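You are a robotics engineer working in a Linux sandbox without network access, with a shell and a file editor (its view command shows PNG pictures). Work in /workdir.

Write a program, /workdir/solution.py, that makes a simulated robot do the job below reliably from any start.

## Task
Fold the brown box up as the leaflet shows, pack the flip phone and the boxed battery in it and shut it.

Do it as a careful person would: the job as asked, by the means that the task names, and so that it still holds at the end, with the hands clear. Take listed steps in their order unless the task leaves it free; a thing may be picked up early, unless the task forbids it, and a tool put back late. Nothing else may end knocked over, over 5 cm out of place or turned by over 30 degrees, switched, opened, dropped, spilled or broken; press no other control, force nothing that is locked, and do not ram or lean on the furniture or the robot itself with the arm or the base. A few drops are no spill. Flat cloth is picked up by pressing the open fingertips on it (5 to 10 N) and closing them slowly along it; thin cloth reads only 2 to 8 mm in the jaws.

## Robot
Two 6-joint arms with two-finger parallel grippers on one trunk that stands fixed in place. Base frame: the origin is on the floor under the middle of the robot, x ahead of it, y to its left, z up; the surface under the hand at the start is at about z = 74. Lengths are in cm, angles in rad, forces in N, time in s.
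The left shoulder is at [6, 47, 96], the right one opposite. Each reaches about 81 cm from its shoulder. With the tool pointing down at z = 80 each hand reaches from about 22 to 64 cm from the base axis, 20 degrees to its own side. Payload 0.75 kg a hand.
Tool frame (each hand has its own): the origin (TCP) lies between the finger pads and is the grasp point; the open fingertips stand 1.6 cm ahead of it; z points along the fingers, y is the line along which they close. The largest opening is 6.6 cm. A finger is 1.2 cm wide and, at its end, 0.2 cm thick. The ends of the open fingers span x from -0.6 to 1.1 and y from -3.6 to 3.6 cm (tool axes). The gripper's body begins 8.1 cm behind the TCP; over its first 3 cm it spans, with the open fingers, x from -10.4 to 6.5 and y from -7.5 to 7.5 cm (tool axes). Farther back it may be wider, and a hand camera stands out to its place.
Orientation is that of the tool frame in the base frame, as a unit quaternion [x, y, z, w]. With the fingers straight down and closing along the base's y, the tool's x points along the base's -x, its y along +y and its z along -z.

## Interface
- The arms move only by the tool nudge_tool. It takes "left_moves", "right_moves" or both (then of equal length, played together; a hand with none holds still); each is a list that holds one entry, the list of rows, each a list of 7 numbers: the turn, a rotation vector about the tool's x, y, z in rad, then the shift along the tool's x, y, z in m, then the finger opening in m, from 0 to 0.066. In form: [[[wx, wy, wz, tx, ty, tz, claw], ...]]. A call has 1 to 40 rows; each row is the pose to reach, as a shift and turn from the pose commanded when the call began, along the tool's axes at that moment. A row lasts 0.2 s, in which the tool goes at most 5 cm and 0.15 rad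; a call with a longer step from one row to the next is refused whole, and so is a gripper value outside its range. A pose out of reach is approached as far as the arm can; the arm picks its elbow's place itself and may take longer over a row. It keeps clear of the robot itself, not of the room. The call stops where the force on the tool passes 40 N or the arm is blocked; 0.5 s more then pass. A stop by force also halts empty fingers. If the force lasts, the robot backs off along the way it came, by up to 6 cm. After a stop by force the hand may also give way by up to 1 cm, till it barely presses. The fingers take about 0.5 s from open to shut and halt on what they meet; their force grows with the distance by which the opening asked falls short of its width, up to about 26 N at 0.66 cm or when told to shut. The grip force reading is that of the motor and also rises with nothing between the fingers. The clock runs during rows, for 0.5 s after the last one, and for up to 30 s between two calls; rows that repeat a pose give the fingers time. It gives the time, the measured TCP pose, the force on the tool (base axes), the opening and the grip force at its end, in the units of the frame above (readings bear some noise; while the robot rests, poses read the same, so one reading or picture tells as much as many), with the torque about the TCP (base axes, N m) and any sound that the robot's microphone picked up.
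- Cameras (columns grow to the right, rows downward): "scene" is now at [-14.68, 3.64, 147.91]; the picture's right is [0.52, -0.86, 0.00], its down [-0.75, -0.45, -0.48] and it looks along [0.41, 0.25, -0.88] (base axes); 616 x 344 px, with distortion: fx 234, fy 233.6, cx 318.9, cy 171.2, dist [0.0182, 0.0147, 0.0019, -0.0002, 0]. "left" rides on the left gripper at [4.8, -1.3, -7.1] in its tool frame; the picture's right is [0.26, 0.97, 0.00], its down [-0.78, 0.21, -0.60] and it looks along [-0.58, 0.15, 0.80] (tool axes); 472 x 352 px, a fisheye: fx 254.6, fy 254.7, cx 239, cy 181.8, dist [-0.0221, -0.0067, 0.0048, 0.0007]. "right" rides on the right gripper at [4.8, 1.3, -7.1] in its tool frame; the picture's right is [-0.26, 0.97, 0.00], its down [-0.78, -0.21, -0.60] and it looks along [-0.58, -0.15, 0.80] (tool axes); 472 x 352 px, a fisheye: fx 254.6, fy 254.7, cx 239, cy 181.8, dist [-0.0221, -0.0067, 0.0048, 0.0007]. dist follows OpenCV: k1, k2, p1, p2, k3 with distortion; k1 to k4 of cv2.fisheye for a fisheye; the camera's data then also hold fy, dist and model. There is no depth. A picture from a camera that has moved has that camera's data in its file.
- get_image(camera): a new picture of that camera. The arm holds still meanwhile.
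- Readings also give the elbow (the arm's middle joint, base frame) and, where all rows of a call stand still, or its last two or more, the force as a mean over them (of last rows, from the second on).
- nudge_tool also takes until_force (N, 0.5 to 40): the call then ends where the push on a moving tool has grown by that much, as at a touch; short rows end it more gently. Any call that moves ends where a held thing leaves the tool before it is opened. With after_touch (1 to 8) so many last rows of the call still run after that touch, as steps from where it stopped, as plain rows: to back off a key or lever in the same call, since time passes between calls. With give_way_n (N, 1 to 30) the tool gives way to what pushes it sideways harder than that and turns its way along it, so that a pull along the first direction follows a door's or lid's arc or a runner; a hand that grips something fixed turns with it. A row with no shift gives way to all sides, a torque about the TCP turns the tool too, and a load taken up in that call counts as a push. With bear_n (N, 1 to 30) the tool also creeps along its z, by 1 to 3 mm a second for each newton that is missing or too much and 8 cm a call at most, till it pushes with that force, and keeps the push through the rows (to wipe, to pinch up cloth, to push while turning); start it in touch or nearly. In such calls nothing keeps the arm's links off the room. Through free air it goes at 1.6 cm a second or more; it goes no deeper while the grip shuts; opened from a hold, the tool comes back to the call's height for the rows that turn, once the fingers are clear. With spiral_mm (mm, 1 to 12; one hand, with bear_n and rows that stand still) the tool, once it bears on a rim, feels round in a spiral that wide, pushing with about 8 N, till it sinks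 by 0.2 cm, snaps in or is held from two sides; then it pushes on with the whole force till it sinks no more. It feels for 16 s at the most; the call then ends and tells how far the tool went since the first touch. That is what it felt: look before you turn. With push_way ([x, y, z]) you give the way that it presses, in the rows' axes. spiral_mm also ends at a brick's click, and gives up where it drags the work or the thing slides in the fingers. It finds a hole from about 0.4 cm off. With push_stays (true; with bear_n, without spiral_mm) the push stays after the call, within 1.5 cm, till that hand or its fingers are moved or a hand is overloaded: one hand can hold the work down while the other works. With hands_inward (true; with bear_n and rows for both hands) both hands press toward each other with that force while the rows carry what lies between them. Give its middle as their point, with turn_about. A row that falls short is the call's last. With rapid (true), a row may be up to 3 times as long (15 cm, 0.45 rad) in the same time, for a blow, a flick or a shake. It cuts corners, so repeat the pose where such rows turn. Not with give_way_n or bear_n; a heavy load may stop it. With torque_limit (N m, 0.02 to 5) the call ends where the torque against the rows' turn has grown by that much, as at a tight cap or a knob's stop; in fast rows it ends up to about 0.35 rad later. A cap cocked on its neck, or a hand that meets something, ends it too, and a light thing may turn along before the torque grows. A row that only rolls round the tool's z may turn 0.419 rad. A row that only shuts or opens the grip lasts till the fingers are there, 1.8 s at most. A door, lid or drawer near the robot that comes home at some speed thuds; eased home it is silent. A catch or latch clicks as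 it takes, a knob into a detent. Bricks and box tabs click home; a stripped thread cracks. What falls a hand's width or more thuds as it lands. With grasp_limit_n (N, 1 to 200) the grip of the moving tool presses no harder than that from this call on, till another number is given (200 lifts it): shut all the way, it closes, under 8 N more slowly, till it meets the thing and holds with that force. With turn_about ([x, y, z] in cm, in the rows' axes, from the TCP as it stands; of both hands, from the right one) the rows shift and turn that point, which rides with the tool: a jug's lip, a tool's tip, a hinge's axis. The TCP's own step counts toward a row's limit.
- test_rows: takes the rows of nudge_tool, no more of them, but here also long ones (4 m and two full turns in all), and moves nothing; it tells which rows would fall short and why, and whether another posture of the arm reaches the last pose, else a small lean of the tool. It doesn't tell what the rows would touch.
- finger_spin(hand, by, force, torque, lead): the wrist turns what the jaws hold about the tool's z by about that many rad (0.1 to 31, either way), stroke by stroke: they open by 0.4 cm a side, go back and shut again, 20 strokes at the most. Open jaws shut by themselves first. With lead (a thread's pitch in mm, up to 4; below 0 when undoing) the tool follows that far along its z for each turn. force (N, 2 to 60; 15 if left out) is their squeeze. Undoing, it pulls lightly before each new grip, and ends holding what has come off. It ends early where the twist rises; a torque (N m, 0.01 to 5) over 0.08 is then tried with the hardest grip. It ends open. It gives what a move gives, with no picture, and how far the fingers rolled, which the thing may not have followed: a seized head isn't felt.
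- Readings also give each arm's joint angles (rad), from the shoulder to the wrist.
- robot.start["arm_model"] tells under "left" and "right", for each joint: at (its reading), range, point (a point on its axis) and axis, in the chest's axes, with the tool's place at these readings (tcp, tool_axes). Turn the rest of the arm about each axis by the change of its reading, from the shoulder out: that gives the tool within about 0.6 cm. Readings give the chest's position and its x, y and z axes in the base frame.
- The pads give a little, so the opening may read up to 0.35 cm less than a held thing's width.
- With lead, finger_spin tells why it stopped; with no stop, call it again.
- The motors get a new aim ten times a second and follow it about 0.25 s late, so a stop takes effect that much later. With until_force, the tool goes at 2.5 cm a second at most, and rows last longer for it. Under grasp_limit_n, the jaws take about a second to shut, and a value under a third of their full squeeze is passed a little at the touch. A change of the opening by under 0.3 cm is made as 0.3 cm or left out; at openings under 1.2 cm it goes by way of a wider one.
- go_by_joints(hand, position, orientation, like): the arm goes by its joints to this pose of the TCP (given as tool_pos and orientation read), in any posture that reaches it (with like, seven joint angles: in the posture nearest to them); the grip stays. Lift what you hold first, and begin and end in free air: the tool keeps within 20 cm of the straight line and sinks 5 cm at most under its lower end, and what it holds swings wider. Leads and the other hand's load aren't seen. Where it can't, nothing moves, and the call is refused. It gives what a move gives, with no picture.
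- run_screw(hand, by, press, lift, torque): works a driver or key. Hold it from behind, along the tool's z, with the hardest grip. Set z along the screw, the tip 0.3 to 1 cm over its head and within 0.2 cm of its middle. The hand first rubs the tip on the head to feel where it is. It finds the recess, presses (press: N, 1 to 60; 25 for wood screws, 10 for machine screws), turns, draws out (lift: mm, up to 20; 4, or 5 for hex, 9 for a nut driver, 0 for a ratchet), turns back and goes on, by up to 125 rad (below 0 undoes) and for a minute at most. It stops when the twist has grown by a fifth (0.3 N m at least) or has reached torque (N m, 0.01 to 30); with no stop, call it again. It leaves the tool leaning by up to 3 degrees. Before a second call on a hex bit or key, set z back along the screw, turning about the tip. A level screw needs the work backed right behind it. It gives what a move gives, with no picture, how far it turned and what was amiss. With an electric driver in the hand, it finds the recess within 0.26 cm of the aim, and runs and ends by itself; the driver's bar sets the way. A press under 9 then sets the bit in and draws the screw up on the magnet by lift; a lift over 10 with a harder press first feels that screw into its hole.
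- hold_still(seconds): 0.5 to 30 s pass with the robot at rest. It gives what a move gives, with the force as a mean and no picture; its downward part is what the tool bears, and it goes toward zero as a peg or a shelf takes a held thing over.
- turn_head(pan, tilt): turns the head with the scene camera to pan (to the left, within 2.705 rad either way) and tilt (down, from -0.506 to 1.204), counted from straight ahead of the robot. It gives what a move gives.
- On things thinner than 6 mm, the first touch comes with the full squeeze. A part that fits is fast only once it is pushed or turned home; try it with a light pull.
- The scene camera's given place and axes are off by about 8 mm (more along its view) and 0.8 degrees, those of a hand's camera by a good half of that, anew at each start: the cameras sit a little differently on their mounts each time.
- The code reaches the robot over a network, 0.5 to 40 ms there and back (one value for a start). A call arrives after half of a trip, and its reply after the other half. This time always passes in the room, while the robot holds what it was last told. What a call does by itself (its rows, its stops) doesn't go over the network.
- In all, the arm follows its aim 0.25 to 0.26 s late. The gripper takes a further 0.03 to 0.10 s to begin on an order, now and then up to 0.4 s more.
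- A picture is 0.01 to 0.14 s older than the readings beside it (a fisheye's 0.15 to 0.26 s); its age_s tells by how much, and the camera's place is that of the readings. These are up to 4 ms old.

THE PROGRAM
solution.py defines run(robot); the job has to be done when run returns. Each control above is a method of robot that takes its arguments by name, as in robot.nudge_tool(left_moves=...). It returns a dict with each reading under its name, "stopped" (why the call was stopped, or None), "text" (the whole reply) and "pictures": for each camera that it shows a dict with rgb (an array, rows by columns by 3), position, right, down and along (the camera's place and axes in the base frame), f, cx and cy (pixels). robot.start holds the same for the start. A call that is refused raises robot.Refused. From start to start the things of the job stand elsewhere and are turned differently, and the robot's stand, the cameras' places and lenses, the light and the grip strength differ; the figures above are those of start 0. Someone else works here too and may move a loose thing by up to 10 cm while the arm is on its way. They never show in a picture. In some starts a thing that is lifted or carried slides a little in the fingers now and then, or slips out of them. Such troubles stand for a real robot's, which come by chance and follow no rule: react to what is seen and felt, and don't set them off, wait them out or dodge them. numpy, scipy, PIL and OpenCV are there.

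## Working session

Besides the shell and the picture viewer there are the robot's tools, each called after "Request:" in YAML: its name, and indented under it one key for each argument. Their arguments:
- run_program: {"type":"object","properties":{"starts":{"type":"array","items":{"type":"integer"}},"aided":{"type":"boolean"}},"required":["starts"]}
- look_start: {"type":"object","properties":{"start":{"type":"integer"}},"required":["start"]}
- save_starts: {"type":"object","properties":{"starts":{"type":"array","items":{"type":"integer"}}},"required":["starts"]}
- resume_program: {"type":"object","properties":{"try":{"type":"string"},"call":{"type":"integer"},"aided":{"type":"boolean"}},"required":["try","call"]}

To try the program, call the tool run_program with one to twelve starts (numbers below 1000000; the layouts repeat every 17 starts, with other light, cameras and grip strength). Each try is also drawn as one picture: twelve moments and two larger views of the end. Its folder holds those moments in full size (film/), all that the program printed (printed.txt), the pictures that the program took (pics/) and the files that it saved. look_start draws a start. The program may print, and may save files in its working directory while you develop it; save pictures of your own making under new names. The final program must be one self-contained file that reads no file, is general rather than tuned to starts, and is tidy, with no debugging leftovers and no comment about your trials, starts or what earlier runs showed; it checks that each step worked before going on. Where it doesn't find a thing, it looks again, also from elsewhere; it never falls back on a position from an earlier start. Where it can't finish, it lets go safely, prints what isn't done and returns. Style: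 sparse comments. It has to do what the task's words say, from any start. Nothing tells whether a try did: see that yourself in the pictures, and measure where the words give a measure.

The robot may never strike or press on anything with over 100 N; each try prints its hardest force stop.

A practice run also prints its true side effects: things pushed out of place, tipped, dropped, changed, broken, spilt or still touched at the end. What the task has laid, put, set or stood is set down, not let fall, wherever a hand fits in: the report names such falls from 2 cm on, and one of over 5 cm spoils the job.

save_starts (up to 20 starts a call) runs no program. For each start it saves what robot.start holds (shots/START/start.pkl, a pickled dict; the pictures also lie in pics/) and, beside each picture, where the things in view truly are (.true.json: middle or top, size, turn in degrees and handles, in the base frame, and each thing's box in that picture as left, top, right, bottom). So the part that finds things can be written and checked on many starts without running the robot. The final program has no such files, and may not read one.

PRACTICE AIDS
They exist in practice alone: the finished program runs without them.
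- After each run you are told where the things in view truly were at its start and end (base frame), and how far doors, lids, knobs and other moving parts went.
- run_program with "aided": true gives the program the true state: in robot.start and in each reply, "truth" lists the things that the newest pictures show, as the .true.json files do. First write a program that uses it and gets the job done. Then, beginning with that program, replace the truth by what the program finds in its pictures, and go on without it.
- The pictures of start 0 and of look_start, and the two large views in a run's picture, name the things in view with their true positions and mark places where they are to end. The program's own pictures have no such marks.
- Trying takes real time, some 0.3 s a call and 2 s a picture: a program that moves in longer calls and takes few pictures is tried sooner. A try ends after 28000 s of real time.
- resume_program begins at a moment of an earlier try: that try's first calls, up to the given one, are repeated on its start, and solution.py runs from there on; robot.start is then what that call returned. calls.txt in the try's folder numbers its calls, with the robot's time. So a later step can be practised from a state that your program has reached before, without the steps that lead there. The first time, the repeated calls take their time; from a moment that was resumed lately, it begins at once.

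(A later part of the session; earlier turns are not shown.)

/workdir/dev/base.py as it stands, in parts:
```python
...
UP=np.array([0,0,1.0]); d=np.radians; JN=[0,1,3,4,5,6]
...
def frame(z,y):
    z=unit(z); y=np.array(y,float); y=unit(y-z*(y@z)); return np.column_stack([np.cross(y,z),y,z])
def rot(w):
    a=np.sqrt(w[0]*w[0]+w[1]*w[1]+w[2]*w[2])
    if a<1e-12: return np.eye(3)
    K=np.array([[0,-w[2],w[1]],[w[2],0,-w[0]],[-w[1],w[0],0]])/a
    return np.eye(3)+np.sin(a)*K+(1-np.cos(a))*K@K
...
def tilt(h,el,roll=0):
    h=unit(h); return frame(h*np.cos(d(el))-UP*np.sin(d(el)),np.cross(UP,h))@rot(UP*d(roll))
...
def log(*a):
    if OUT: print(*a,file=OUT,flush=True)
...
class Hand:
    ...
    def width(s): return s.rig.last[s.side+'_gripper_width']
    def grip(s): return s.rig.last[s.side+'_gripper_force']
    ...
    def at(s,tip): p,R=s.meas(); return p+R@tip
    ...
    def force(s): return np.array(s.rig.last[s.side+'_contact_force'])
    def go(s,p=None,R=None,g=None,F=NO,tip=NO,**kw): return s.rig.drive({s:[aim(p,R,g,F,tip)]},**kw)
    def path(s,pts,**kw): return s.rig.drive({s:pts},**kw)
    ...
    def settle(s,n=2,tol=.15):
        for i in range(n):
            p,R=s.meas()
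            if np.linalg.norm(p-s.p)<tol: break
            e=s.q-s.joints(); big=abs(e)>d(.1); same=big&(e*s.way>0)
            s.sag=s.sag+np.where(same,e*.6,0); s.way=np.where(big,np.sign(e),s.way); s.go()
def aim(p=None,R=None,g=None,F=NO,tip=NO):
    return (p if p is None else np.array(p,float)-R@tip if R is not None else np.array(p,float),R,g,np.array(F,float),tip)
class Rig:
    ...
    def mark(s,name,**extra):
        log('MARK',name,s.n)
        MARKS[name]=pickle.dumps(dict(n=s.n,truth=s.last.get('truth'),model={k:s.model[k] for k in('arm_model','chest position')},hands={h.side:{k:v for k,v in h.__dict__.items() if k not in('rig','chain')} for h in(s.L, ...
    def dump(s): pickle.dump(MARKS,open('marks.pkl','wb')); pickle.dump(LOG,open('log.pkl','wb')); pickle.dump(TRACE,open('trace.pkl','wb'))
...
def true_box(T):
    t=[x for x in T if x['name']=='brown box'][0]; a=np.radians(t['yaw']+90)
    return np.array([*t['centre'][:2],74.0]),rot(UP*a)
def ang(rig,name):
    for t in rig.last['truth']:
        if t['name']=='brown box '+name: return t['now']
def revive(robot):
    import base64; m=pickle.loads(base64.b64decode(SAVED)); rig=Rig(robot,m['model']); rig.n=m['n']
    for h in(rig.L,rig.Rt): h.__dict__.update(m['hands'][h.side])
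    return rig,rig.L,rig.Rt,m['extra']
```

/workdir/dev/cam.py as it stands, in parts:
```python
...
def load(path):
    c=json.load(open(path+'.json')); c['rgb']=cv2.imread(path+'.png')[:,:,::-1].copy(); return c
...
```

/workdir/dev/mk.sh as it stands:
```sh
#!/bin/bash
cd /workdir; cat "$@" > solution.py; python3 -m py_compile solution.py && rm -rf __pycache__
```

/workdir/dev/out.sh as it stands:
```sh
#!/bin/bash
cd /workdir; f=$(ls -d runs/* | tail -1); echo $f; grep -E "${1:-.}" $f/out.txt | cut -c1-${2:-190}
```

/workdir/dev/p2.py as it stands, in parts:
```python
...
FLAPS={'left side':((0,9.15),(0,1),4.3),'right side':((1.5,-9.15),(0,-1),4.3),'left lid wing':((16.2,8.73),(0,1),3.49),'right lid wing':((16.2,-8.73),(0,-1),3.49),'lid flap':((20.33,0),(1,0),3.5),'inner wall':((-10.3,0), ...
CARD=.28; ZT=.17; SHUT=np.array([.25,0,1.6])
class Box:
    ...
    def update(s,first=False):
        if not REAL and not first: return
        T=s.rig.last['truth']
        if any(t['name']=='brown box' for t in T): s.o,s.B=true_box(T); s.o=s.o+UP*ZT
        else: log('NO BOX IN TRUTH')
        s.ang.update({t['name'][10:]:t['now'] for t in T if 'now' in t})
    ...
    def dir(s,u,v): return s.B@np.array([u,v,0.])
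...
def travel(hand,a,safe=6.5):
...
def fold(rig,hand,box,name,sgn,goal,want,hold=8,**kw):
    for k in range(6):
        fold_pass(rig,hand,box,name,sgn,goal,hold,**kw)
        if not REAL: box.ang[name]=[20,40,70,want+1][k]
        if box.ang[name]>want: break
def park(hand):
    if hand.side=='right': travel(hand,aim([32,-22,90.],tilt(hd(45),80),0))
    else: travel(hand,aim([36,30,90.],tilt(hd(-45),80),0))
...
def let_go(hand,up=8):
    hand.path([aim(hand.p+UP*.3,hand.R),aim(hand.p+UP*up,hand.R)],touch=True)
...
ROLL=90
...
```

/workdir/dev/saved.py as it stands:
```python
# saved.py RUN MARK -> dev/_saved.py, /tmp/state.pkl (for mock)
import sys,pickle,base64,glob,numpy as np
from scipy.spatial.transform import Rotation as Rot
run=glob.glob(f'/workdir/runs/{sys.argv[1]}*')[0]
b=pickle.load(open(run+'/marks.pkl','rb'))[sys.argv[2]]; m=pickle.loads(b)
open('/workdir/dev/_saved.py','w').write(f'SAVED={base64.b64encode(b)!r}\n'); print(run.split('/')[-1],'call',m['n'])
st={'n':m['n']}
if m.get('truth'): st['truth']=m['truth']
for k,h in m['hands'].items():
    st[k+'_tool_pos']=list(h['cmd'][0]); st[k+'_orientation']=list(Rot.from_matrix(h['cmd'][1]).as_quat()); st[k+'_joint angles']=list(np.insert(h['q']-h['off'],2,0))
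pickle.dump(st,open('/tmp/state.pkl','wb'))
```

View /tmp/a.png

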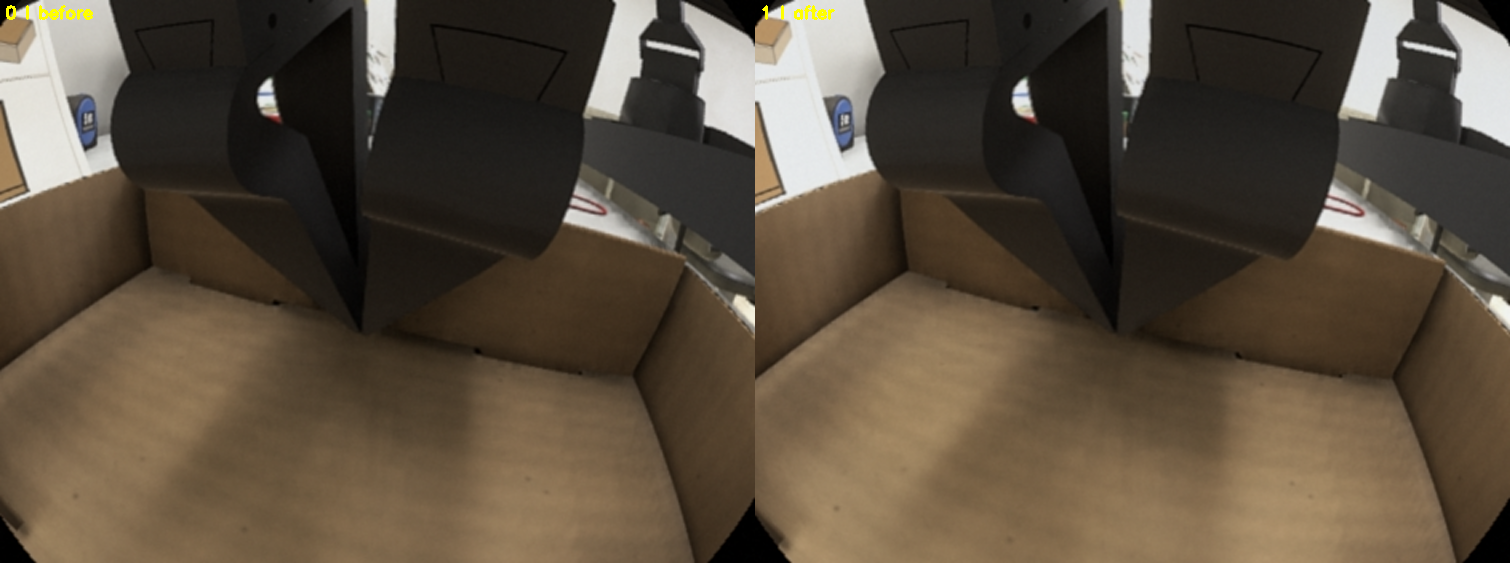

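```bash
cd /workdir; python3 - <<'EOF'
import pickle,cv2,numpy as np
L=pickle.load(open('runs/031_start2/log.pkl','rb'))
o=[]
for l in L:
    im=cv2.rotate(l['pic']['rgb'][:,:,::-1].copy(),cv2.ROTATE_180).astype(float)
    im=np.clip(im*2,0,255).astype(np.uint8)
    o.append(np.hstack([cv2.resize(im[160:205,95:205],None,fx=6,fy=6,interpolation=cv2.INTER_CUBIC),cv2.resize(im[205:250,280:390],None,fx=6,fy=6,interpolation=cv2.INTER_CUBIC)]))
cv2.imwrite('/tmp/a.png',np.vstack(o))
EOF
ls runs/00*/pics | head -40
```

```text
runs/002_start0/pics:
000_left.json
000_left.png
000_right.json
000_right.png
000_scene.json
000_scene.png
003_left.json
003_left.png
006_left.json
006_left.png
008_left.json
008_left.png
010_left.json
010_left.png
012_left.json
012_left.png
016_scene.json
016_scene.png

runs/003_start0/pics:
000_left.json
000_left.png
000_right.json
000_right.png
000_scene.json
000_scene.png
003_left.json
003_left.png
006_left.json
006_left.png
008_left.json
008_left.png
010_left.json
010_left.png
012_left.json
012_left.png
015_left.json
015_left.png
017_left.json
```

View /tmp/a.png

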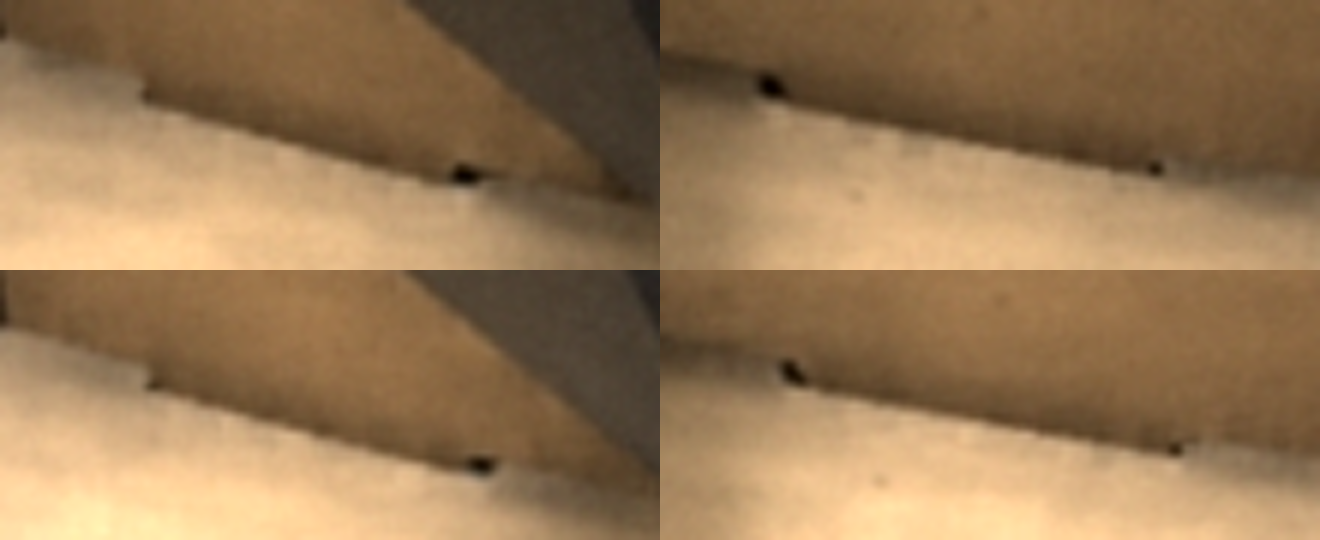

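```bash
cd /workdir; grep -ihE "sound|heard|click|thud" runs/*/out.txt | sort | uniq -c | head; cat > dev/e20.py <<'EOF'
def fine(rig,tag=''): 
    T={t['name'][10:]:t for t in rig.last['truth']}
    try: a,b,c=[T[k]['now'] for k in('front wall','wall top','inner wall')]
    except KeyError: log('RES missing'); return
    D=lambda a: np.array([-np.cos(d(a)),np.sin(d(a))]); p=np.array([-5.65,.14])+4.33*D(a)+.64*D(a+b)+4.37*D(a+b+c)
    log('RES',tag,a,b,c,'tip %.3f %.3f'%tuple(p),[T[k]['now'] for k in('left side','right side') if k in T],'t',[t['tilt'] for t in rig.last['truth'] if t['name']=='brown box'],rig.Rt.force(),rig.Rt.width())
def run(robot):
    rig,L,hand,ex=revive(robot); box=Box(rig,ex['ang'])
    U=box.dir(1,0); k=np.sign(tilt(U,45,ROLL)[:,1]@U); tipf=lambda: np.array([.25,k*hand.width()/2,1.6])
    def Q(g,phi,z,F,gg=None,v=0): return aim(box.at(-5.7+g*np.cos(d(phi)),v,z),tilt(U,90-phi,ROLL),g if gg is None else gg,-UP*F,np.array([.25,k*g/2,1.6]))
    try:
        for a in((2.5,-2,1.2,0),(.92,-2,1.2,0,0),(.92,-2,.8,20,0),(.92,-8,.8,20,0),(.92,-12,.8,20,0),(.92,0,.8,20,0),(.92,-12,.8,20,0),(.92,0,.8,20,0),(.92,-12,.8,20,0),(.92,0,.8,20,0),(.92,-12,.8,20,0),(.92,-2,1,0,0),(2.5,-2,1.2,0)):
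            hand.path([Q(*a)],v=.6,hold=2,touch=True); fine(rig,a)
        hand.go(hand.p+UP*5,hand.R,touch=True); box.update()
        R=tilt(U,90,0); p=box.at(-4.8,0,4.6); hand.go(p+UP*1.5,R,6.6,tip=SHUT); hand.settle(); hand.go(p,R,6.6,tip=SHUT,v=.5,touch=True)
        for F in (15,32):
            hand.go(p,R,6.6,-UP*F,SHUT,hold=2); fine(rig,F)
        for s in (-1,1,-1,1):
            hand.go(p,R,6.6,-UP*28+U*s*5,SHUT,hold=2); fine(rig,s)
        hand.go(p+UP*.5,R,6.6,tip=SHUT,touch=True); hand.go(p+UP*2,R,6.6,tip=SHUT); fine(rig,'off')
        rig.mark('seated',ang=box.ang)
    finally: rig.dump()
EOF
dev/mk.sh dev/base.py dev/_saved.py dev/p2.py dev/e20.py; python3 dev/mock.py 2 /tmp/state.pkl
```

```text
call 224 ['right'] {'reach': 1.1} ['path:65', 'drive:111']
call 226 ['right'] {'reach': 1.1} ['path:65', 'drive:111']
call 228 ['right'] {'reach': 1.1} ['path:65', 'drive:111']
call 230 ['right'] {'reach': 1.1} ['path:65', 'drive:111']
mock ok
```

Request:
resume_program:
  try: "029_start2"
  call: 219
  aided: true

```text
start 2: the program ran to its end; ended at 442 s after 25 calls; force stops 0; side effects: none; picture: runs/032_start2/film.png
truly, at the start (base frame, cm): brown box middle [34.9, 9.5, 74.1], turned -78.0 degrees; flip phone middle [29.2, 36.7, 74.9], turned -63.0 degrees; brown box inside top [35.1, 9.5, 74.3], turned -78.0 degrees; boxed battery middle [47.9, -9.3, 74.8], turned 177.0 degrees; brown box right side middle [37.3, -1.6, 74.1], turned to 0.0 degrees (shut 90.0, open 0.0); brown box right front ear middle [29.5, -3.3, 74.1], turned to -0.0 degrees (shut 90.0, open 0.0); brown box right back ear middle [44.9, 0.1, 74.1], turned to 0.0 degrees (shut 90.0, open 0.0); brown box front wall middle [27.2, 7.8, 74.1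], turned to -0.0 degrees (shut 90.0, open 0.0); brown box wall top middle [24.8, 7.3, 74.1], turned to -0.0 degrees (shut 90.0, open 0.0); brown box left lid wing middle [47.7, 22.8, 74.1], turned to 0.0 degrees (shut 90.0, open 0.0); brown box inner wall middle [22.4, 6.7, 74.1], turned to -0.0 degrees (shut 90.0, open 0.0); brown box left back ear middle [40.1, 22.2, 74.1], turned to 0.0 degrees (shut 90.0, open 0.0); brown box back wall middle [42.5, 11.1, 74.1], turned to -0.0 degrees (shut 90.0, open 0.0); brown box right lid wing middle [52.1, 2.7, 74.1], turned to 0.0 degrees (shut 90.0, open 0.0); brown box left side middle [32.5, 20.5, 74.1], turned to 0.0 degrees (shut 90.0, open 0.0); brown box lid middle [49.7, 12.7, 74.1], turned to -0.0 degrees (shut 90.0, open 0.0)
truly, at the end (base frame, cm): brown box middle [38.2, 4.5, 74.2], turned -2.0 degrees; flip phone middle [27.8, 38.0, 74.9], turned -68.0 degrees; brown box inside top [38.2, 4.7, 74.3], turned -2.0 degrees; boxed battery middle [50.7, -13.1, 74.8], turned -180.0 degrees; brown box wall top middle [38.0, -0.8, 78.4], turned to 93.5 degrees (shut 90.0, open 0.0); brown box front wall middle [38.0, -1.1, 76.3], turned to 89.3 degrees (shut 90.0, open 0.0); brown box inner wall middle [38.0, -0.4, 76.3], turned to 85.5 degrees (shut 90.0, open 0.0); brown box left front ear middle [31.5, -0.6, 76.3], turned to 89.5 degrees (shut 90.0, open 0.0); brown box lid middle [38.7, 19.7, 74.1], turned to 0.1 degrees (shut 90.0, open 0.0); brown box back wall middle [38.4, 12.4, 74.2], turned to -0.1 degrees (shut 90.0, open 0.0); brown box left back ear middle [31.6, 10.1, 76.3], turned to 89.3 degrees (shut 90.0, open 0.0); brown box right side middle [47.3, 4.2, 76.3], turned to 89.7 degrees (shut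 90.0, open 0.0); brown box right back ear middle [45.1, 9.6, 76.3], turned to 90.8 degrees (shut 90.0, open 0.0); brown box left side middle [29.0, 4.9, 76.3], turned to 89.7 degrees (shut 90.0, open 0.0); brown box lid flap middle [39.0, 26.5, 74.2], turned to 0.3 degrees (shut 90.0, open 0.0); brown box left lid wing middle [28.5, 20.3, 74.2], turned to 0.2 degrees (shut 90.0, open 0.0)
truly, parts that move: brown box right side turns from 90 (shut) to 0 (open) degrees: 0 at the start, 0 to 89.7 on the way, 89.7 at the end; brown box right front ear turns from 90 (shut) to 0 (open) degrees: -0 at the start, -0 to -0 on the way, -0 at the end; brown box right back ear turns from 90 (shut) to 0 (open) degrees: 0 at the start, 0 to 90.9 on the way, 90.8 at the end; brown box front wall turns from 90 (shut) to 0 (open) degrees: -0 at the start, -0 to 90.7 on the way, 89.3 at the end; brown box wall top turns from 90 (shut) to 0 (open) degrees: -0 at the start, -0 to 93.6 on the way, 93.5 at the end; brown box left lid wing turns from 90 (shut) to 0 (open) degrees: 0 at the start, 0 to 0.2 on the way, 0.2 at the end; brown box inner wall turns from 90 (shut) to 0 (open) degrees: -0 at the start, -0 to 110.4 on the way, 85.5 at the end; brown box left back ear turns from 90 (shut) to 0 (open) degrees: 0 at the start, 0 to 89.4 on the way, 89.3 at the end
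```

```bash
cd /workdir; dev/out.sh 'RES|!|MARK' 200
```

```text
runs/032_start2
RES (2.5, -2, 1.2, 0) 89.7 70.0 108.2 tip -4.912 0.325 [88.3, 88.2] t [0] [ -7. -10.   2.] 2.52
RES (0.92, -2, 1.2, 0, 0) 90.3 69.7 110.4 tip -5.056 0.319 [88.2, 88.2] t [0] [ 7.9 12.6 -0.1] 0.82
RES (0.92, -2, 0.8, 20, 0) 90.4 70.7 109.5 tip -5.060 0.307 [88.2, 88.2] t [0] [ 0.1  1.3 26.3] 0.82
RES (0.92, -8, 0.8, 20, 0) 90.6 73.7 106.6 tip -5.057 0.273 [88.3, 88.3] t [0] [ -7.8 -12.   24.3] 0.92
RES (0.92, -12, 0.8, 20, 0) 90.6 75.2 105.1 tip -5.053 0.257 [88.4, 88.4] t [0] [-0.5 -3.2 25.4] 1.02
RES (0.92, 0, 0.8, 20, 0) 90.0 75.8 104.6 tip -5.060 0.257 [88.5, 88.4] t [1] [ 5.7  9.9 17.3] 0.82
RES (0.92, -12, 0.8, 20, 0) 90.6 78.3 102.1 tip -5.053 0.224 [88.6, 88.6] t [0] [ -6.5 -13.6  22.6] 1.02
RES (0.92, 0, 0.8, 20, 0) 89.6 78.7 101.8 tip -5.061 0.230 [88.6, 88.6] t [1] [ 6.1 11.9 15. ] 0.82
   ! heard: click, click
RES (0.92, -12, 0.8, 20, 0) 90.6 79.4 101.2 tip -5.066 0.212 [88.7, 88.7] t [0] [ -7.9 -14.2  22.5] 1.05
RES (0.92, 0, 0.8, 20, 0) 89.7 79.4 101.1 tip -5.059 0.221 [88.7, 88.7] t [1] [ 4.9 10.5 13.9] 0.82
RES (0.92, -12, 0.8, 20, 0) 90.6 79.6 100.9 tip -5.058 0.210 [88.7, 88.7] t [0] [ -6.5 -12.6  21.3] 1.05
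RES (0.92, -2, 1, 0, 0) 90.3 79.4 101.1 tip -5.059 0.215 [88.7, 88.7] t [0] [ 8.6 12.7 -0.1] 0.82
RES (2.5, -2, 1.2, 0) 89.4 78.8 100.0 tip -4.932 0.233 [88.7, 88.7] t [0] [ -8.5 -12.2   1.2] 2.55
RES 15 89.4 82.1 96.9 tip -4.940 0.196 [88.7, 88.7] t [0] [-2.4 -2.7 16.3] 6.56
RES 32 89.5 90.0 89.1 tip -4.941 0.107 [89.1, 89.1] t [1] [-4.3 -4.  29.6] 6.56
RES -1 89.2 91.1 88.0 tip -4.941 0.098 [89.2, 89.2] t [27] [-2.4  2.2 24.3] 6.56
RES 1 90.7 91.2 87.9 tip -4.942 0.078 [89.4, 89.4] t [0] [ -2.1 -11.7  17.4] 6.6
RES -1 89.2 93.4 85.7 tip -4.941 0.072 [89.5, 89.5] t [29] [-5.6 -0.1 29.1] 6.56
RES 1 90.6 93.6 85.4 tip -4.936 0.053 [89.7, 89.7] t [0] [ 1.3 -9.  15. ] 6.6
RES off 89.3 93.5 85.5 tip -4.934 0.070 [89.7, 89.7] t [0] [-0.9  0.1 -4.3] 6.56
MARK seated 244
```

```bash
cd /workdir
cat > dev/e21.py <<'EOF'
def run(robot):
    rig,L,Rr,ex=revive(robot); box=Box(rig,ex['ang'])
    try:
        let_go(Rr,6); park(Rr)
        fold(rig,L,box,'right lid wing',1,160,90,hold=6); rig.mark('wing1',ang=box.ang)
        fold(rig,L,box,'left lid wing',1,160,90,hold=6); rig.mark('wing2',ang=box.ang)
        fold(rig,L,box,'lid flap',1,150,84,hold=6); rig.mark('flap',ang=box.ang)
    finally: rig.dump()
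EOF
python3 dev/saved.py 032 seated; dev/mk.sh dev/base.py dev/_saved.py dev/p2.py dev/e21.py; python3 dev/mock.py 2 /tmp/state.pkl
```

```text
032_start2 call 244
call 245 ['right'] {'hands': 2.0} ['let_go:262', 'path:65']
mock ok
```

Request:
resume_program:
  try: "032_start2"
  call: 244
  aided: true

```text
start 2: the program ran to its end; ended at 635 s after 107 calls; force stops 2, the hardest at 43 N; side effects: none; picture: runs/033_start2/film.png
truly, at the start (base frame, cm): brown box middle [34.9, 9.5, 74.1], turned -78.0 degrees; flip phone middle [29.2, 36.7, 74.9], turned -63.0 degrees; brown box inside top [35.1, 9.5, 74.3], turned -78.0 degrees; boxed battery middle [47.9, -9.3, 74.8], turned 177.0 degrees; brown box right side middle [37.3, -1.6, 74.1], turned to 0.0 degrees (shut 90.0, open 0.0); brown box right front ear middle [29.5, -3.3, 74.1], turned to -0.0 degrees (shut 90.0, open 0.0); brown box right back ear middle [44.9, 0.1, 74.1], turned to 0.0 degrees (shut 90.0, open 0.0); brown box front wall middle [27.2, 7.8, 74.1], turned to -0.0 degrees (shut 90.0, open 0.0); brown box wall top middle [24.8, 7.3, 74.1], turned to -0.0 degrees (shut 90.0, open 0.0); brown box left lid wing middle [47.7, 22.8, 74.1], turned to 0.0 degrees (shut 90.0, open 0.0); brown box inner wall middle [22.4, 6.7, 74.1], turned to -0.0 degrees (shut 90.0, open 0.0); brown box left back ear middle [40.1, 22.2, 74.1], turned to 0.0 degrees (shut 90.0, open 0.0); brown box back wall middle [42.5, 11.1, 74.1], turned to -0.0 degrees (shut 90.0, open 0.0); brown box right lid wing middle [52.1, 2.7, 74.1], turned to 0.0 degrees (shut 90.0, open 0.0); brown box left side middle [32.5, 20.5, 74.1], turned to 0.0 degrees (shut 90.0, open 0.0); brown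 box lid middle [49.7, 12.7, 74.1], turned to -0.0 degrees (shut 90.0, open 0.0)
truly, at the end (base frame, cm): brown box middle [37.5, 4.1, 74.2], turned 5.0 degrees; flip phone middle [27.8, 38.0, 74.9], turned -68.0 degrees; brown box inside top [37.4, 4.2, 74.3], turned 5.0 degrees; boxed battery middle [50.7, -13.1, 74.8], turned -180.0 degrees; brown box lid flap middle [35.5, 25.9, 74.2], turned to 0.3 degrees (shut 90.0, open 0.0); brown box lid middle [36.1, 19.1, 74.2], turned to 0.0 degrees (shut 90.0, open 0.0); brown box right lid wing middle [44.6, 20.1, 75.7], turned to 96.6 degrees (shut 90.0, open 0.0); brown box left lid wing middle [27.5, 18.6, 75.7], turned to 93.4 degrees (shut 90.0, open 0.0); brown box back wall middle [36.8, 11.8, 74.1], turned to -0.0 degrees (shut 90.0, open 0.0); brown box right back ear middle [43.7, 9.9, 76.3], turned to 90.7 degrees (shut 90.0, open 0.0); brown box left back ear middle [30.3, 8.8, 76.3], turned to 89.1 degrees (shut 90.0, open 0.0); red charging lead middle [29.0, -30.9, 74.2]; red small plug middle [42.1, -27.7, 74.4], turned -90.0 degrees; red large plug middle [42.2, -34.1, 74.4], turned -90.0 degrees; brown box right side middle [46.6, 4.9, 76.3], turned to 89.6 degrees (shut 90.0, open 0.0); brown box left side middle [28.3, 3.2, 76.3], turned to 89.6 degrees (shut 90.0, open 0.0)
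truly, parts that move: brown box right side turns from 90 (shut) to 0 (open) degrees: 0 at the start, 0 to 89.7 on the way, 89.6 at the end; brown box right front ear turns from 90 (shut) to 0 (open) degrees: -0 at the start, -0 to -0 on the way, -0 at the end; brown box right back ear turns from 90 (shut) to 0 (open) degrees: 0 at the start, 0 to 90.9 on the way, 90.7 at the end; brown box front wall turns from 90 (shut) to 0 (open) degrees: -0 at the start, -0 to 90.7 on the way, 89.3 at the end; brown box wall top turns from 90 (shut) to 0 (open) degrees: -0 at the start, -0 to 93.6 on the way, 93.5 at the end; brown box left lid wing turns from 90 (shut) to 0 (open) degrees: 0 at the start, 0 to 158 on the way, 93.4 at the end; brown box inner wall turns from 90 (shut) to 0 (open) degrees: -0 at the start, -0 to 110.4 on the way, 85.6 at the end; brown box left back ear turns from 90 (shut) to 0 (open) degrees: 0 at the start, 0 to 89.4 on the way, 89.1 at the end
```

```bash
cd /workdir; dev/out.sh 'RES|!|MARK' 200
```

```text
runs/033_start2
RES #252 down [-2.41 0.35 | 4.04 0.05] g6.46 0N Fz22  0.2 slid 0.00
RES #253 closed [-1.35 0.33 | 3.38 0.16] g4.73 8N Fz12  2.4 slid 0.00
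RES #254 lifted [-1.21 0.40 | 1.98 2.14] g3.64 0N Fz8  1.7 slid -0.20
RES #255 off [-1.31 5.25 | 5.29 5.24] g6.60 0N Fz-4  1.7 slid -0.59
RES #260 down [-2.30 0.30 | 4.15 0.02] g6.46 0N Fz24  1.7 slid 0.00
RES #261 closed [-1.50 0.33 | 3.69 0.19] g5.20 10N Fz12  4.0 slid 0.20
RES #262 lifted [-1.16 0.41 | 2.25 2.30] g3.91 2N Fz10  39.3 slid 0.20
RES #263 off [-1.16 5.05 | 5.44 5.02] g6.60 0N Fz-5  15.6 slid 0.00
RES #267 down [-2.65 0.29 | 3.95 0.24] g6.60 0N Fz23  15.6 slid 0.00
RES #268 closed [-2.21 0.30 | 3.37 0.30] g5.58 9N Fz14  19.2 slid 0.00
RES #269 lifted [-1.75 0.41 | 1.02 2.59] g3.54 0N Fz17  68.9 slid -0.22
RES #270 off [-1.80 5.11 | 4.80 5.12] g6.60 0N Fz-4  33.8 slid -0.32
RES #274 down [-3.22 0.30 | 3.38 0.23] g6.60 0N Fz26  33.8 slid 0.00
RES #275 closed [-2.98 0.30 | 2.43 0.26] g5.41 5N Fz16  48.1 slid 0.10
RES #276 turned [-2.62 0.43 | -1.07 1.59] g1.94 0N Fz20  139.4 slid 0.10
RES #277 goal160 [-2.77 0.38 | -1.87 0.90] g1.05 4N Fz12  163.0 slid 0.00
RES #278 held [-2.78 0.39 | -1.87 0.91] g1.05 4N Fz12  163.0 slid 0.00
RES #279 off [-2.90 5.06 | 3.70 5.06] g6.60 0N Fz-4  96.8 slid -0.32
MARK wing1 279
   ! left hand out of reach, approached as far as the arm can: row 1 (row 1: the arm would meet the robot's body; short by 0.3 cm and 0.0 rad)
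RES #285 down [-2.52 1.05 | 4.07 0.66] g6.60 0N Fz3  1.0 slid 0.00
   ! left hand out of reach, approached as far as the arm can: row 1 (row 1: the arm would meet the robot's body; short by 1.6 cm and 0.035 rad)
RES #286 closed [-2.08 0.98 | 3.52 0.65] g5.61 0N Fz2  1.0 slid 0.00
RES #287 lifted [-1.36 0.32 | 2.15 2.19] g3.98 0N Fz26  1.0 slid 0.10
RES #288 off [-1.34 5.15 | 5.26 5.14] g6.60 0N Fz-4  1.0 slid 0.00
   ! left hand out of reach, approached as far as the arm can: row 3 (row 3: the arm would meet the robot's body; short by 1.7 cm and 0.052 rad)
RES #292 down [-2.71 0.42 | 3.88 -0.05] g6.60 0N Fz5  1.0 slid 0.00
   ! left hand out of reach, approached as far as the arm can: row 1 (row 1: the arm would meet the robot's body; short by 1.2 cm and 0.035 rad)
RES #293 closed [-2.07 0.31 | 3.56 -0.07] g5.64 1N Fz9  1.0 slid 0.00
RES #294 lifted [-1.77 0.31 | 2.18 2.43] g4.49 5N Fz30  40.8 slid 0.22
   ! stopped in row 2 (left hand): the force on the tool passed its limit at 43 N (the readings are from after the stop); the commanded pose is now the measured one
RES #295 off [-1.77 0.34 | 2.55 2.71] g4.93 0N Fz2  16.4 slid 0.22
   ! left hand out of reach, approached as far as the arm can: row 6 (row 6: the arm would meet the robot's body; short by 1.0 cm and 0.035 rad)
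RES #300 down [-2.66 0.25 | 3.94 0.14] g6.60 0N Fz11  16.4 slid -0.38
   ! left hand out of reach, approached as far as the arm can: row 1 (row 1: the arm would meet the robot's body; short by 1.3 cm and 0.035 rad)
RES #301 closed [-2.44 0.22 | 3.48 0.12] g5.92 2N Fz10  16.4 slid -0.18
   ! stopped in row 10 (left hand): the force on the tool passed its limit at 40 N (the readings are from after the stop); the commanded pose is now the measured one
RES #302 lifted [-1.57 0.51 | 1.75 2.87] g4.08 0N Fz-2  32.1 slid -0.18
RES #303 off [-1.66 5.40 | 4.94 5.30] g6.60 0N Fz-3  32.1 slid -0.19
RES #308 down [-3.02 0.22 | 3.58 0.16] g6.60 0N Fz21  32.1 slid 0.00
RES #309 closed [-2.79 0.23 | 2.62 0.20] g5.41 4N Fz20  38.1 slid 0.20
RES #310 turned [-2.55 0.35 | -0.82 1.61] g2.14 0N Fz26  123.7 slid 0.20
RES #311 goal160 [-2.73 0.36 | -1.78 0.89] g1.09 14N Fz21  158.0 slid 0.20
RES #312 held [-2.74 0.37 | -1.79 0.90] g1.09 14N Fz20  158.0 slid 0.20
RES #313 off [-2.48 5.22 | 4.12 5.27] g6.60 0N Fz-3  93.4 slid -0.09
MARK wing2 313
RES #318 down [-2.47 0.35 | 4.01 0.02] g6.49 0N Fz22  0.8 slid 0.00
RES #319 closed [-1.90 0.24 | 3.67 0.02] g5.58 15N Fz23  1.2 slid 0.20
RES #320 lifted [-1.84 0.32 | 1.60 2.17] g3.91 0N Fz22  0.2 slid 0.30
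RES #321 off [-1.75 5.34 | 4.85 5.37] g6.60 0N Fz-4  0.3 slid 0.20
RES #324 down [-2.38 0.29 | 4.10 -0.01] g6.49 0N Fz24  0.3 slid 0.00
RES #325 closed [-2.00 0.23 | 3.67 0.02] g5.68 16N Fz25  0.5 slid 0.20
RES #326 lifted [-1.92 0.32 | 1.62 2.21] g4.01 0N Fz23  0.3 slid 0.30
RES #327 off [-1.85 5.34 | 4.75 5.35] g6.60 0N Fz-4  0.4 slid 0.19
RES #330 down [-2.42 0.33 | 4.06 0.00] g6.49 0N Fz22  0.4 slid 0.00
RES #331 closed [-1.79 0.26 | 3.71 0.02] g5.51 14N Fz24  0.6 slid 0.30
RES #332 lifted [-1.73 0.34 | 1.69 2.17] g3.88 0N Fz21  0.2 slid 0.40
RES #333 off [-1.76 5.45 | 4.80 5.47] g6.56 0N Fz-3  0.4 slid 0.20
RES #336 down [-2.51 0.31 | 3.94 0.01] g6.46 0N Fz23  0.4 slid 0.00
RES #337 closed [-2.03 0.28 | 3.74 0.06] g5.78 16N Fz24  0.8 slid 0.30
RES #338 lifted [-1.96 0.35 | 1.70 2.32] g4.15 0N Fz22  0.3 slid 0.40
RES #339 off [-1.93 5.41 | 4.67 5.45] g6.60 0N Fz-3  0.3 slid 0.19
RES #342 down [-2.26 0.28 | 4.26 0.00] g6.53 0N Fz24  0.3 slid 0.00
RES #343 closed [-2.05 0.24 | 3.65 0.03] g5.71 14N Fz26  0.8 slid 0.20
RES #344 lifted [-2.01 0.34 | 1.52 2.24] g4.01 0N Fz23  0.2 slid 0.30
RES #345 off [-2.04 5.42 | 4.56 5.45] g6.60 0N Fz-3  0.3 slid 0.09
RES #348 down [-2.45 0.33 | 4.00 0.00] g6.46 0N Fz22  0.3 slid 0.00
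RES #349 closed [-1.92 0.26 | 3.61 0.04] g5.54 16N Fz24  0.7 slid 0.20
RES #350 lifted [-1.88 0.34 | 1.69 2.25] g4.05 0N Fz22  0.2 slid 0.19
RES #351 off [-1.82 5.50 | 4.78 5.54] g6.60 0N Fz-3  0.3 slid 0.19
MARK flap 351
```

```bash
cd /workdir
cat > dev/e22.py <<'EOF'
def trial(rig,hand,box,name,sgn,var,ds=0,dz=0,df=0,top=3):
    (hu,hv),nn,Lf=FLAPS[name]; n=box.dir(*nn); H=box.at(hu,hv)+n*ds+UP*dz; a=np.cross(n,UP); R0=rot(a*d(df))@frame(-UP,sgn*n)
    def P(s,z,phi,g,gg=None,F=0,side=0):
        return aim(H+n*s+UP*z,rot(a*d(phi))@R0,g if gg is None else min(max(gg,0),6.6),-UP*F-n*side,np.array([.25,-sgn*g/2,1.6]))
    out=[]
    def tips():
        g=hand.width(); a,b=[hand.at(np.array([.25,k*sgn*g/2,1.6]))-H for k in(-1,1)]
        out.append('[%.2f %.2f|%.2f %.2f] %.0fN a%.1f'%(a@n,a[2]+dz,b@n,b[2]+dz,hand.grip(),ang(rig,name))); return a@n,g
    s=Lf+.6-6.6; f0=-3.7; z=CARD; g=Lf-s
    travel(hand,P(s,1.3,f0,6.6)); hand.settle()
    if var=='A':
        hand.path([P(s,z,f0,6.6),P(s,z,f0,6.6,F=10)],v=.6); hand.path([P(s,z,f0,g,g-.5,10,2)],hold=2,grasp_limit_n=200); tips()
        hand.path([P(s,z,f0,g,g-.5,19),P(s,z,f0,g,g-1.5,19)],hold=3,grasp_limit_n=17)
    if var=='B':
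        hand.path([P(s,z,f0,6.6),P(s,z,f0,6.6,F=18)],v=.6); hand.path([P(s,z,f0,g,g-1.2,18,5)],hold=3,grasp_limit_n=200)
    s,g=tips()
    G=lambda f: (g-Lf)*np.cos(d(f))+np.sqrt(Lf**2-((g-Lf)*np.sin(d(f)))**2)
    hand.path([P(s,z,f,G(f),G(f)-1.2,19) for f in np.arange(f0+1,top+.5,1)],hold=3,grasp_limit_n=17); s,g=tips()
    hand.path([P(s,z,top,6.6,F=12),P(s,z+.5,0,6.6),P(s,1.5,0,6.6)],touch=True)
    log('RES #%d'%rig.n,var,ds,dz,df,*out,'slid %.1f'%((true_box(rig.last['truth'])[0]-box.o)@n)); box.update()
def run(robot):
    rig,L,Rr,ex=revive(robot); box=Box(rig,ex['ang'])
    try:
        for k in((0,0,0),(0,0,1.5),(0,0,-1.5),(.35,.3,0),(-.3,-.3,0),(.35,0,-1.5),(.35,.3,1.5)):
            for var in 'AB': trial(rig,L,box,'lid flap',1,var,*k)
    finally: rig.dump()
EOF
python3 dev/saved.py 033 wing2; dev/mk.sh dev/base.py dev/_saved.py dev/p2.py dev/e22.py; python3 dev/mock.py 2 /tmp/state.pkl
```

```text
033_start2 call 313
mock ok
```

Request:
resume_program:
  try: "033_start2"
  call: 313
  aided: true

```text
start 2: the program ran to its end; ended at 700 s after 86 calls; force stops 6, the hardest at 43 N; side effects: none; picture: runs/034_start2/film.png
truly, at the start (base frame, cm): brown box middle [34.9, 9.5, 74.1], turned -78.0 degrees; flip phone middle [29.2, 36.7, 74.9], turned -63.0 degrees; brown box inside top [35.1, 9.5, 74.3], turned -78.0 degrees; boxed battery middle [47.9, -9.3, 74.8], turned 177.0 degrees; brown box right side middle [37.3, -1.6, 74.1], turned to 0.0 degrees (shut 90.0, open 0.0); brown box right front ear middle [29.5, -3.3, 74.1], turned to -0.0 degrees (shut 90.0, open 0.0); brown box right back ear middle [44.9, 0.1, 74.1], turned to 0.0 degrees (shut 90.0, open 0.0); brown box front wall middle [27.2,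 7.8, 74.1], turned to -0.0 degrees (shut 90.0, open 0.0); brown box wall top middle [24.8, 7.3, 74.1], turned to -0.0 degrees (shut 90.0, open 0.0); brown box left lid wing middle [47.7, 22.8, 74.1], turned to 0.0 degrees (shut 90.0, open 0.0); brown box inner wall middle [22.4, 6.7, 74.1], turned to -0.0 degrees (shut 90.0, open 0.0); brown box left back ear middle [40.1, 22.2, 74.1], turned to 0.0 degrees (shut 90.0, open 0.0); brown box back wall middle [42.5, 11.1, 74.1], turned to -0.0 degrees (shut 90.0, open 0.0); brown box right lid wing middle [52.1, 2.7, 74.1], turned to 0.0 degrees (shut 90.0, open 0.0); brown box left side middle [32.5, 20.5, 74.1], turned to 0.0 degrees (shut 90.0, open 0.0); brown box lid middle [49.7, 12.7, 74.1], turned to -0.0 degrees (shut 90.0, open 0.0)
truly, at the end (base frame, cm): brown box middle [40.0, 1.5, 74.2], turned 13.0 degrees; flip phone middle [27.8, 38.0, 74.9], turned -68.0 degrees; brown box inside top [40.0, 1.7, 74.3], turned 13.0 degrees; boxed battery middle [50.7, -13.1, 74.8], turned -180.0 degrees; brown box lid flap middle [35.1, 22.9, 74.2], turned to 0.2 degrees (shut 90.0, open 0.0); brown box lid middle [36.6, 16.3, 74.2], turned to 0.0 degrees (shut 90.0, open 0.0); brown box right lid wing middle [44.9, 18.4, 75.7], turned to 96.6 degrees (shut 90.0, open 0.0); brown box left lid wing middle [28.2, 14.6, 75.7], turned to 93.3 degrees (shut 90.0, open 0.0); brown box back wall middle [38.3, 9.1, 74.2], turned to -0.1 degrees (shut 90.0, open 0.0); brown box right back ear middle [45.4, 8.2, 76.3], turned to 90.2 degrees (shut 90.0, open 0.0); brown box left back ear middle [32.2, 5.2, 76.3], turned to 88.7 degrees (shut 90.0, open 0.0); red charging lead middle [29.0, -30.9, 74.2]; red small plug middle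 [42.1, -27.7, 74.4], turned -90.0 degrees; brown box left front ear middle [34.9, -5.1, 76.3], turned to 89.5 degrees (shut 90.0, open 0.0); red large plug middle [42.2, -34.1, 74.4], turned -90.0 degrees; brown box right side middle [48.9, 3.6, 76.3], turned to 89.5 degrees (shut 90.0, open 0.0)
truly, parts that move: brown box right side turns from 90 (shut) to 0 (open) degrees: 0 at the start, 0 to 89.7 on the way, 89.5 at the end; brown box right front ear turns from 90 (shut) to 0 (open) degrees: -0 at the start, -0 to -0 on the way, -0 at the end; brown box right back ear turns from 90 (shut) to 0 (open) degrees: 0 at the start, 0 to 90.8 on the way, 90.2 at the end; brown box front wall turns from 90 (shut) to 0 (open) degrees: -0 at the start, -0 to 89.3 on the way, 89.3 at the end; brown box wall top turns from 90 (shut) to 0 (open) degrees: -0 at the start, -0 to 93.5 on the way, 93.3 at the end; brown box left lid wing turns from 90 (shut) to 0 (open) degrees: 0 at the start, 0 to 158 on the way, 93.3 at the end; brown box inner wall turns from 90 (shut) to 0 (open) degrees: -0 at the start, -0 to 85.6 on the way, 85.6 at the end; brown box left back ear turns from 90 (shut) to 0 (open) degrees: 0 at the start, 0 to 89.3 on the way, 88.7 at the end
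```

```bash
cd /workdir; dev/out.sh 'RES|!|MARK' 200
```

```text
runs/034_start2
RES #321 A 0 0 0 [-1.51 0.28|4.16 0.01] 5N a0.8 [-1.41 0.25|3.58 0.02] 16N a0.8 [-1.18 0.28|3.54 0.59] 14N a10.2 slid -0.0
RES #326 B 0 0 0 [-1.56 0.28|3.46 0.01] 8N a0.0 [-1.33 0.27|3.25 0.56] 16N a9.7 slid -0.4
RES #332 A 0 0 1.5 [-2.42 0.27|3.35 0.04] 10N a0.2 [-2.37 0.26|3.38 0.06] 15N a0.9 [-2.23 0.28|3.29 0.75] 15N a12.0 slid -0.1
RES #337 B 0 0 1.5 [-2.05 0.25|3.18 0.04] 14N a0.1 [-1.77 0.27|3.11 0.72] 15N a11.3 slid -0.3
RES #343 A 0 0 -1.5 [-1.56 0.42|4.11 0.01] 6N a0.3 [-0.60 0.25|4.13 -0.00] 8N a0.3 [-0.11 0.27|3.76 0.43] 12N a7.3 slid 0.0
   ! stopped in row 4 (left hand): the force on the tool passed its limit at 40 N (the readings are from after the stop); the commanded pose is now the measured one
RES #348 B 0 0 -1.5 [-1.03 0.38|3.74 0.03] 2N a0.4 [-0.48 0.25|3.26 0.38] 7N a5.5 slid -0.6
RES #355 A 0.35 0.3 0 [-1.71 0.27|3.80 0.02] 2N a1.0 [-1.52 0.25|3.33 0.03] 14N a1.4 [-0.74 0.25|3.26 0.55] 13N a10.1 slid 0.8
RES #360 B 0.35 0.3 0 [-1.66 0.24|3.29 -0.03] 6N a0.0 [-0.96 0.28|3.14 0.57] 13N a9.5 slid -0.2
   ! stopped in row 1 (left hand): the force on the tool passed its limit at 43 N (the readings are from after the stop); the commanded pose is now the measured one
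RES #366 A -0.3 -0.3 0 [-1.67 0.27|3.97 -0.00] 5N a0.2 [-1.55 0.26|3.75 0.01] 14N a0.3 [-1.53 0.25|3.73 0.56] 15N a9.6 slid -0.2
   ! stopped in row 2 (left hand): the force on the tool passed its limit at 40 N (the readings are from after the stop); the commanded pose is now the measured one
RES #372 B -0.3 -0.3 0 [-1.19 0.28|3.63 0.05] 2N a1.0 [-0.64 0.28|3.57 0.56] 15N a9.2 slid -0.3
RES #379 A 0.35 0 -1.5 [-1.62 0.44|4.01 0.01] 4N a0.7 [-0.61 0.26|4.04 -0.01] 5N a0.7 [-0.15 0.26|3.49 0.39] 7N a6.9 slid 0.1
   ! stopped in row 3 (left hand): the force on the tool passed its limit at 40 N (the readings are from after the stop); the commanded pose is now the measured one
RES #386 B 0.35 0 -1.5 [-0.93 0.32|3.85 0.01] 1N a0.6 [-0.39 0.26|3.21 0.37] 0N a0.6 slid -0.2
RES #392 A 0.35 0.3 1.5 [-1.97 0.27|3.46 0.08] 0N a0.8 [-1.48 0.25|3.35 0.15] 10N a1.9 [-0.79 0.28|3.27 0.66] 12N a10.0 slid -0.0
RES #399 B 0.35 0.3 1.5 [-2.17 0.25|2.92 0.05] 9N a0.0 [-1.82 0.27|2.85 0.69] 15N a10.6 slid -0.4
```

```bash
cd /workdir; grep -B3 -A2 "stopped in row" runs/034_start2/out.txt | grep -v "^RES" | cut -c1-150 | head -50
```

```text
#344 l [35.6 23.4 76.8] err [ 0.01 -0.02  0.06] [ 0.1 -0.2  0. ] F [-4.8  4.3  3.3] g 6.6 0.0 
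#345 l [35.6 23.4 75.7] err [ 0.   -0.21  0.34] [ 0.4 -0.9 -2.4] F [ 2.3 -5.1 24.1] g 6.46 0.0 
   ! stopped in row 4 (left hand): the force on the tool passed its limit at 40 N (the readings are from after the stop); the commanded pose is now th
#346 l [35.6 23.1 75.8] err [0.   0.84 0.2 ] [ 1.   0.5 -0.8] F [0.6 0.5 4.7] g 4.79 1.9 stopped in row 4 (left hand): the force on the tool passed it
#347 l [35.5 23.8 76.1] err [ 0.07  0.03 -0.04] [ 0.1  0.5 -1.2] F [-2.9  5.2 19.9] g 3.74 6.6 
#348 l [35.3 25.3 77.2] err [ 0.1  -0.35 -0.01] [-0.8  0.3 -0.4] F [ 4.9 -4.1 -3.6] g 6.6 0.1 
--
#363 l [35.4 22.7 75.6] err [-0.1   0.62  0.35] [0.8 0.7 0.3] F [-11.5  16.2  28.6] g 5.64 5.1 
#364 l [35.4 22.7 75.6] err [-0.07  0.58  0.35] [1.  0.3 0.1] F [-4.5  3.4 34.5] g 5.3 13.9 
#365 l [35.3 23.1 75.9] err [0.05 0.01 0.27] [-0.   0.3 -0.2] F [-7.9  6.3 27.1] g 5.27 15.4 
   ! stopped in row 1 (left hand): the force on the tool passed its limit at 43 N (the readings are from after the stop); the commanded pose is now th
#366 l [35.2 23.8 77. ] err [ 0.21 -0.38 -0.67] [ 3.9  1.2 -0.4] F [-1.3  2.4  5.5] g 6.49 0.1 stopped in row 1 (left hand): the force on the tool pas
#367 l [35.8 22.9 76.6] err [ 0.02 -0.07 -0.23] [-0.2  0.4  0.4] F [ 5.5 -5.5 -4.2] g 6.6 0.0 
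#368 l [35.8 22.9 76.6] err [ 0.01 -0.02  0.04] [-0.4  0.   0.3] F [ 5.6 -4.6 -3.9] g 6.6 0.1 
#369 l [35.8 22.9 75.5] err [-0.06 -0.01  0.4 ] [ 0.6 -0.5 -1.6] F [-0.9 -2.2 23.5] g 6.46 0.0 
   ! stopped in row 2 (left hand): the force on the tool passed its limit at 40 N (the readings are from after the stop); the commanded pose is now th
#370 l [35.9 22.6 75.6] err [-0.13  0.68  0.38] [ 1.1 -0.2 -1.6] F [0.3 0.2 2.5] g 4.83 1.9 stopped in row 2 (left hand): the force on the tool passed
#371 l [35.8 23.1 75.9] err [0.   0.23 0.3 ] [ 0.6  0.1 -1. ] F [-5.1  5.6 22.7] g 4.22 14.8 
#372 l [35.5 24.6 77. ] err [-0.01  0.04  0.16] [0.2 0.2 0.1] F [ 4.3 -4.9 -4.6] g 6.6 0.1 
--
#381 l [35.4 23.3 76.8] err [ 0.06 -0.19 -0.  ] [-0.2 -0.4 -0.1] F [-5.7  3.8  2.4] g 6.6 0.2 
#382 l [35.4 23.3 76.8] err [-0.02  0.02 -0.02] [-0.1  0.3 -0.2] F [-6.8  3.5  2.9] g 6.6 0.0 
#383 l [35.4 23.3 75.7] err [ 0.04 -0.13  0.29] [ 0.5 -0.5 -1.8] F [ 1.8 -6.9 25.8] g 6.46 0.0 
   ! stopped in row 3 (left hand): the force on the tool passed its limit at 40 N (the readings are from after the stop); the commanded pose is now th
#384 l [35.5 23.  75.8] err [-0.09  0.93  0.16] [ 1.4  0.6 -1. ] F [0.5 0.6 4.4] g 4.79 1.4 stopped in row 3 (left hand): the force on the tool passed
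#385 l [35.3 23.7 76.1] err [ 0.14 -0.03 -0.04] [ 0.1 -0.6 -1. ] F [-1.4  1.  19.7] g 3.6 0.0 
#386 l [35.  25.2 77.2] err [ 0.07  0.04 -0.07] [-0.3 -0.3  0.2] F [ 4.8 -3.9 -4.3] g 6.6 0.1 
```

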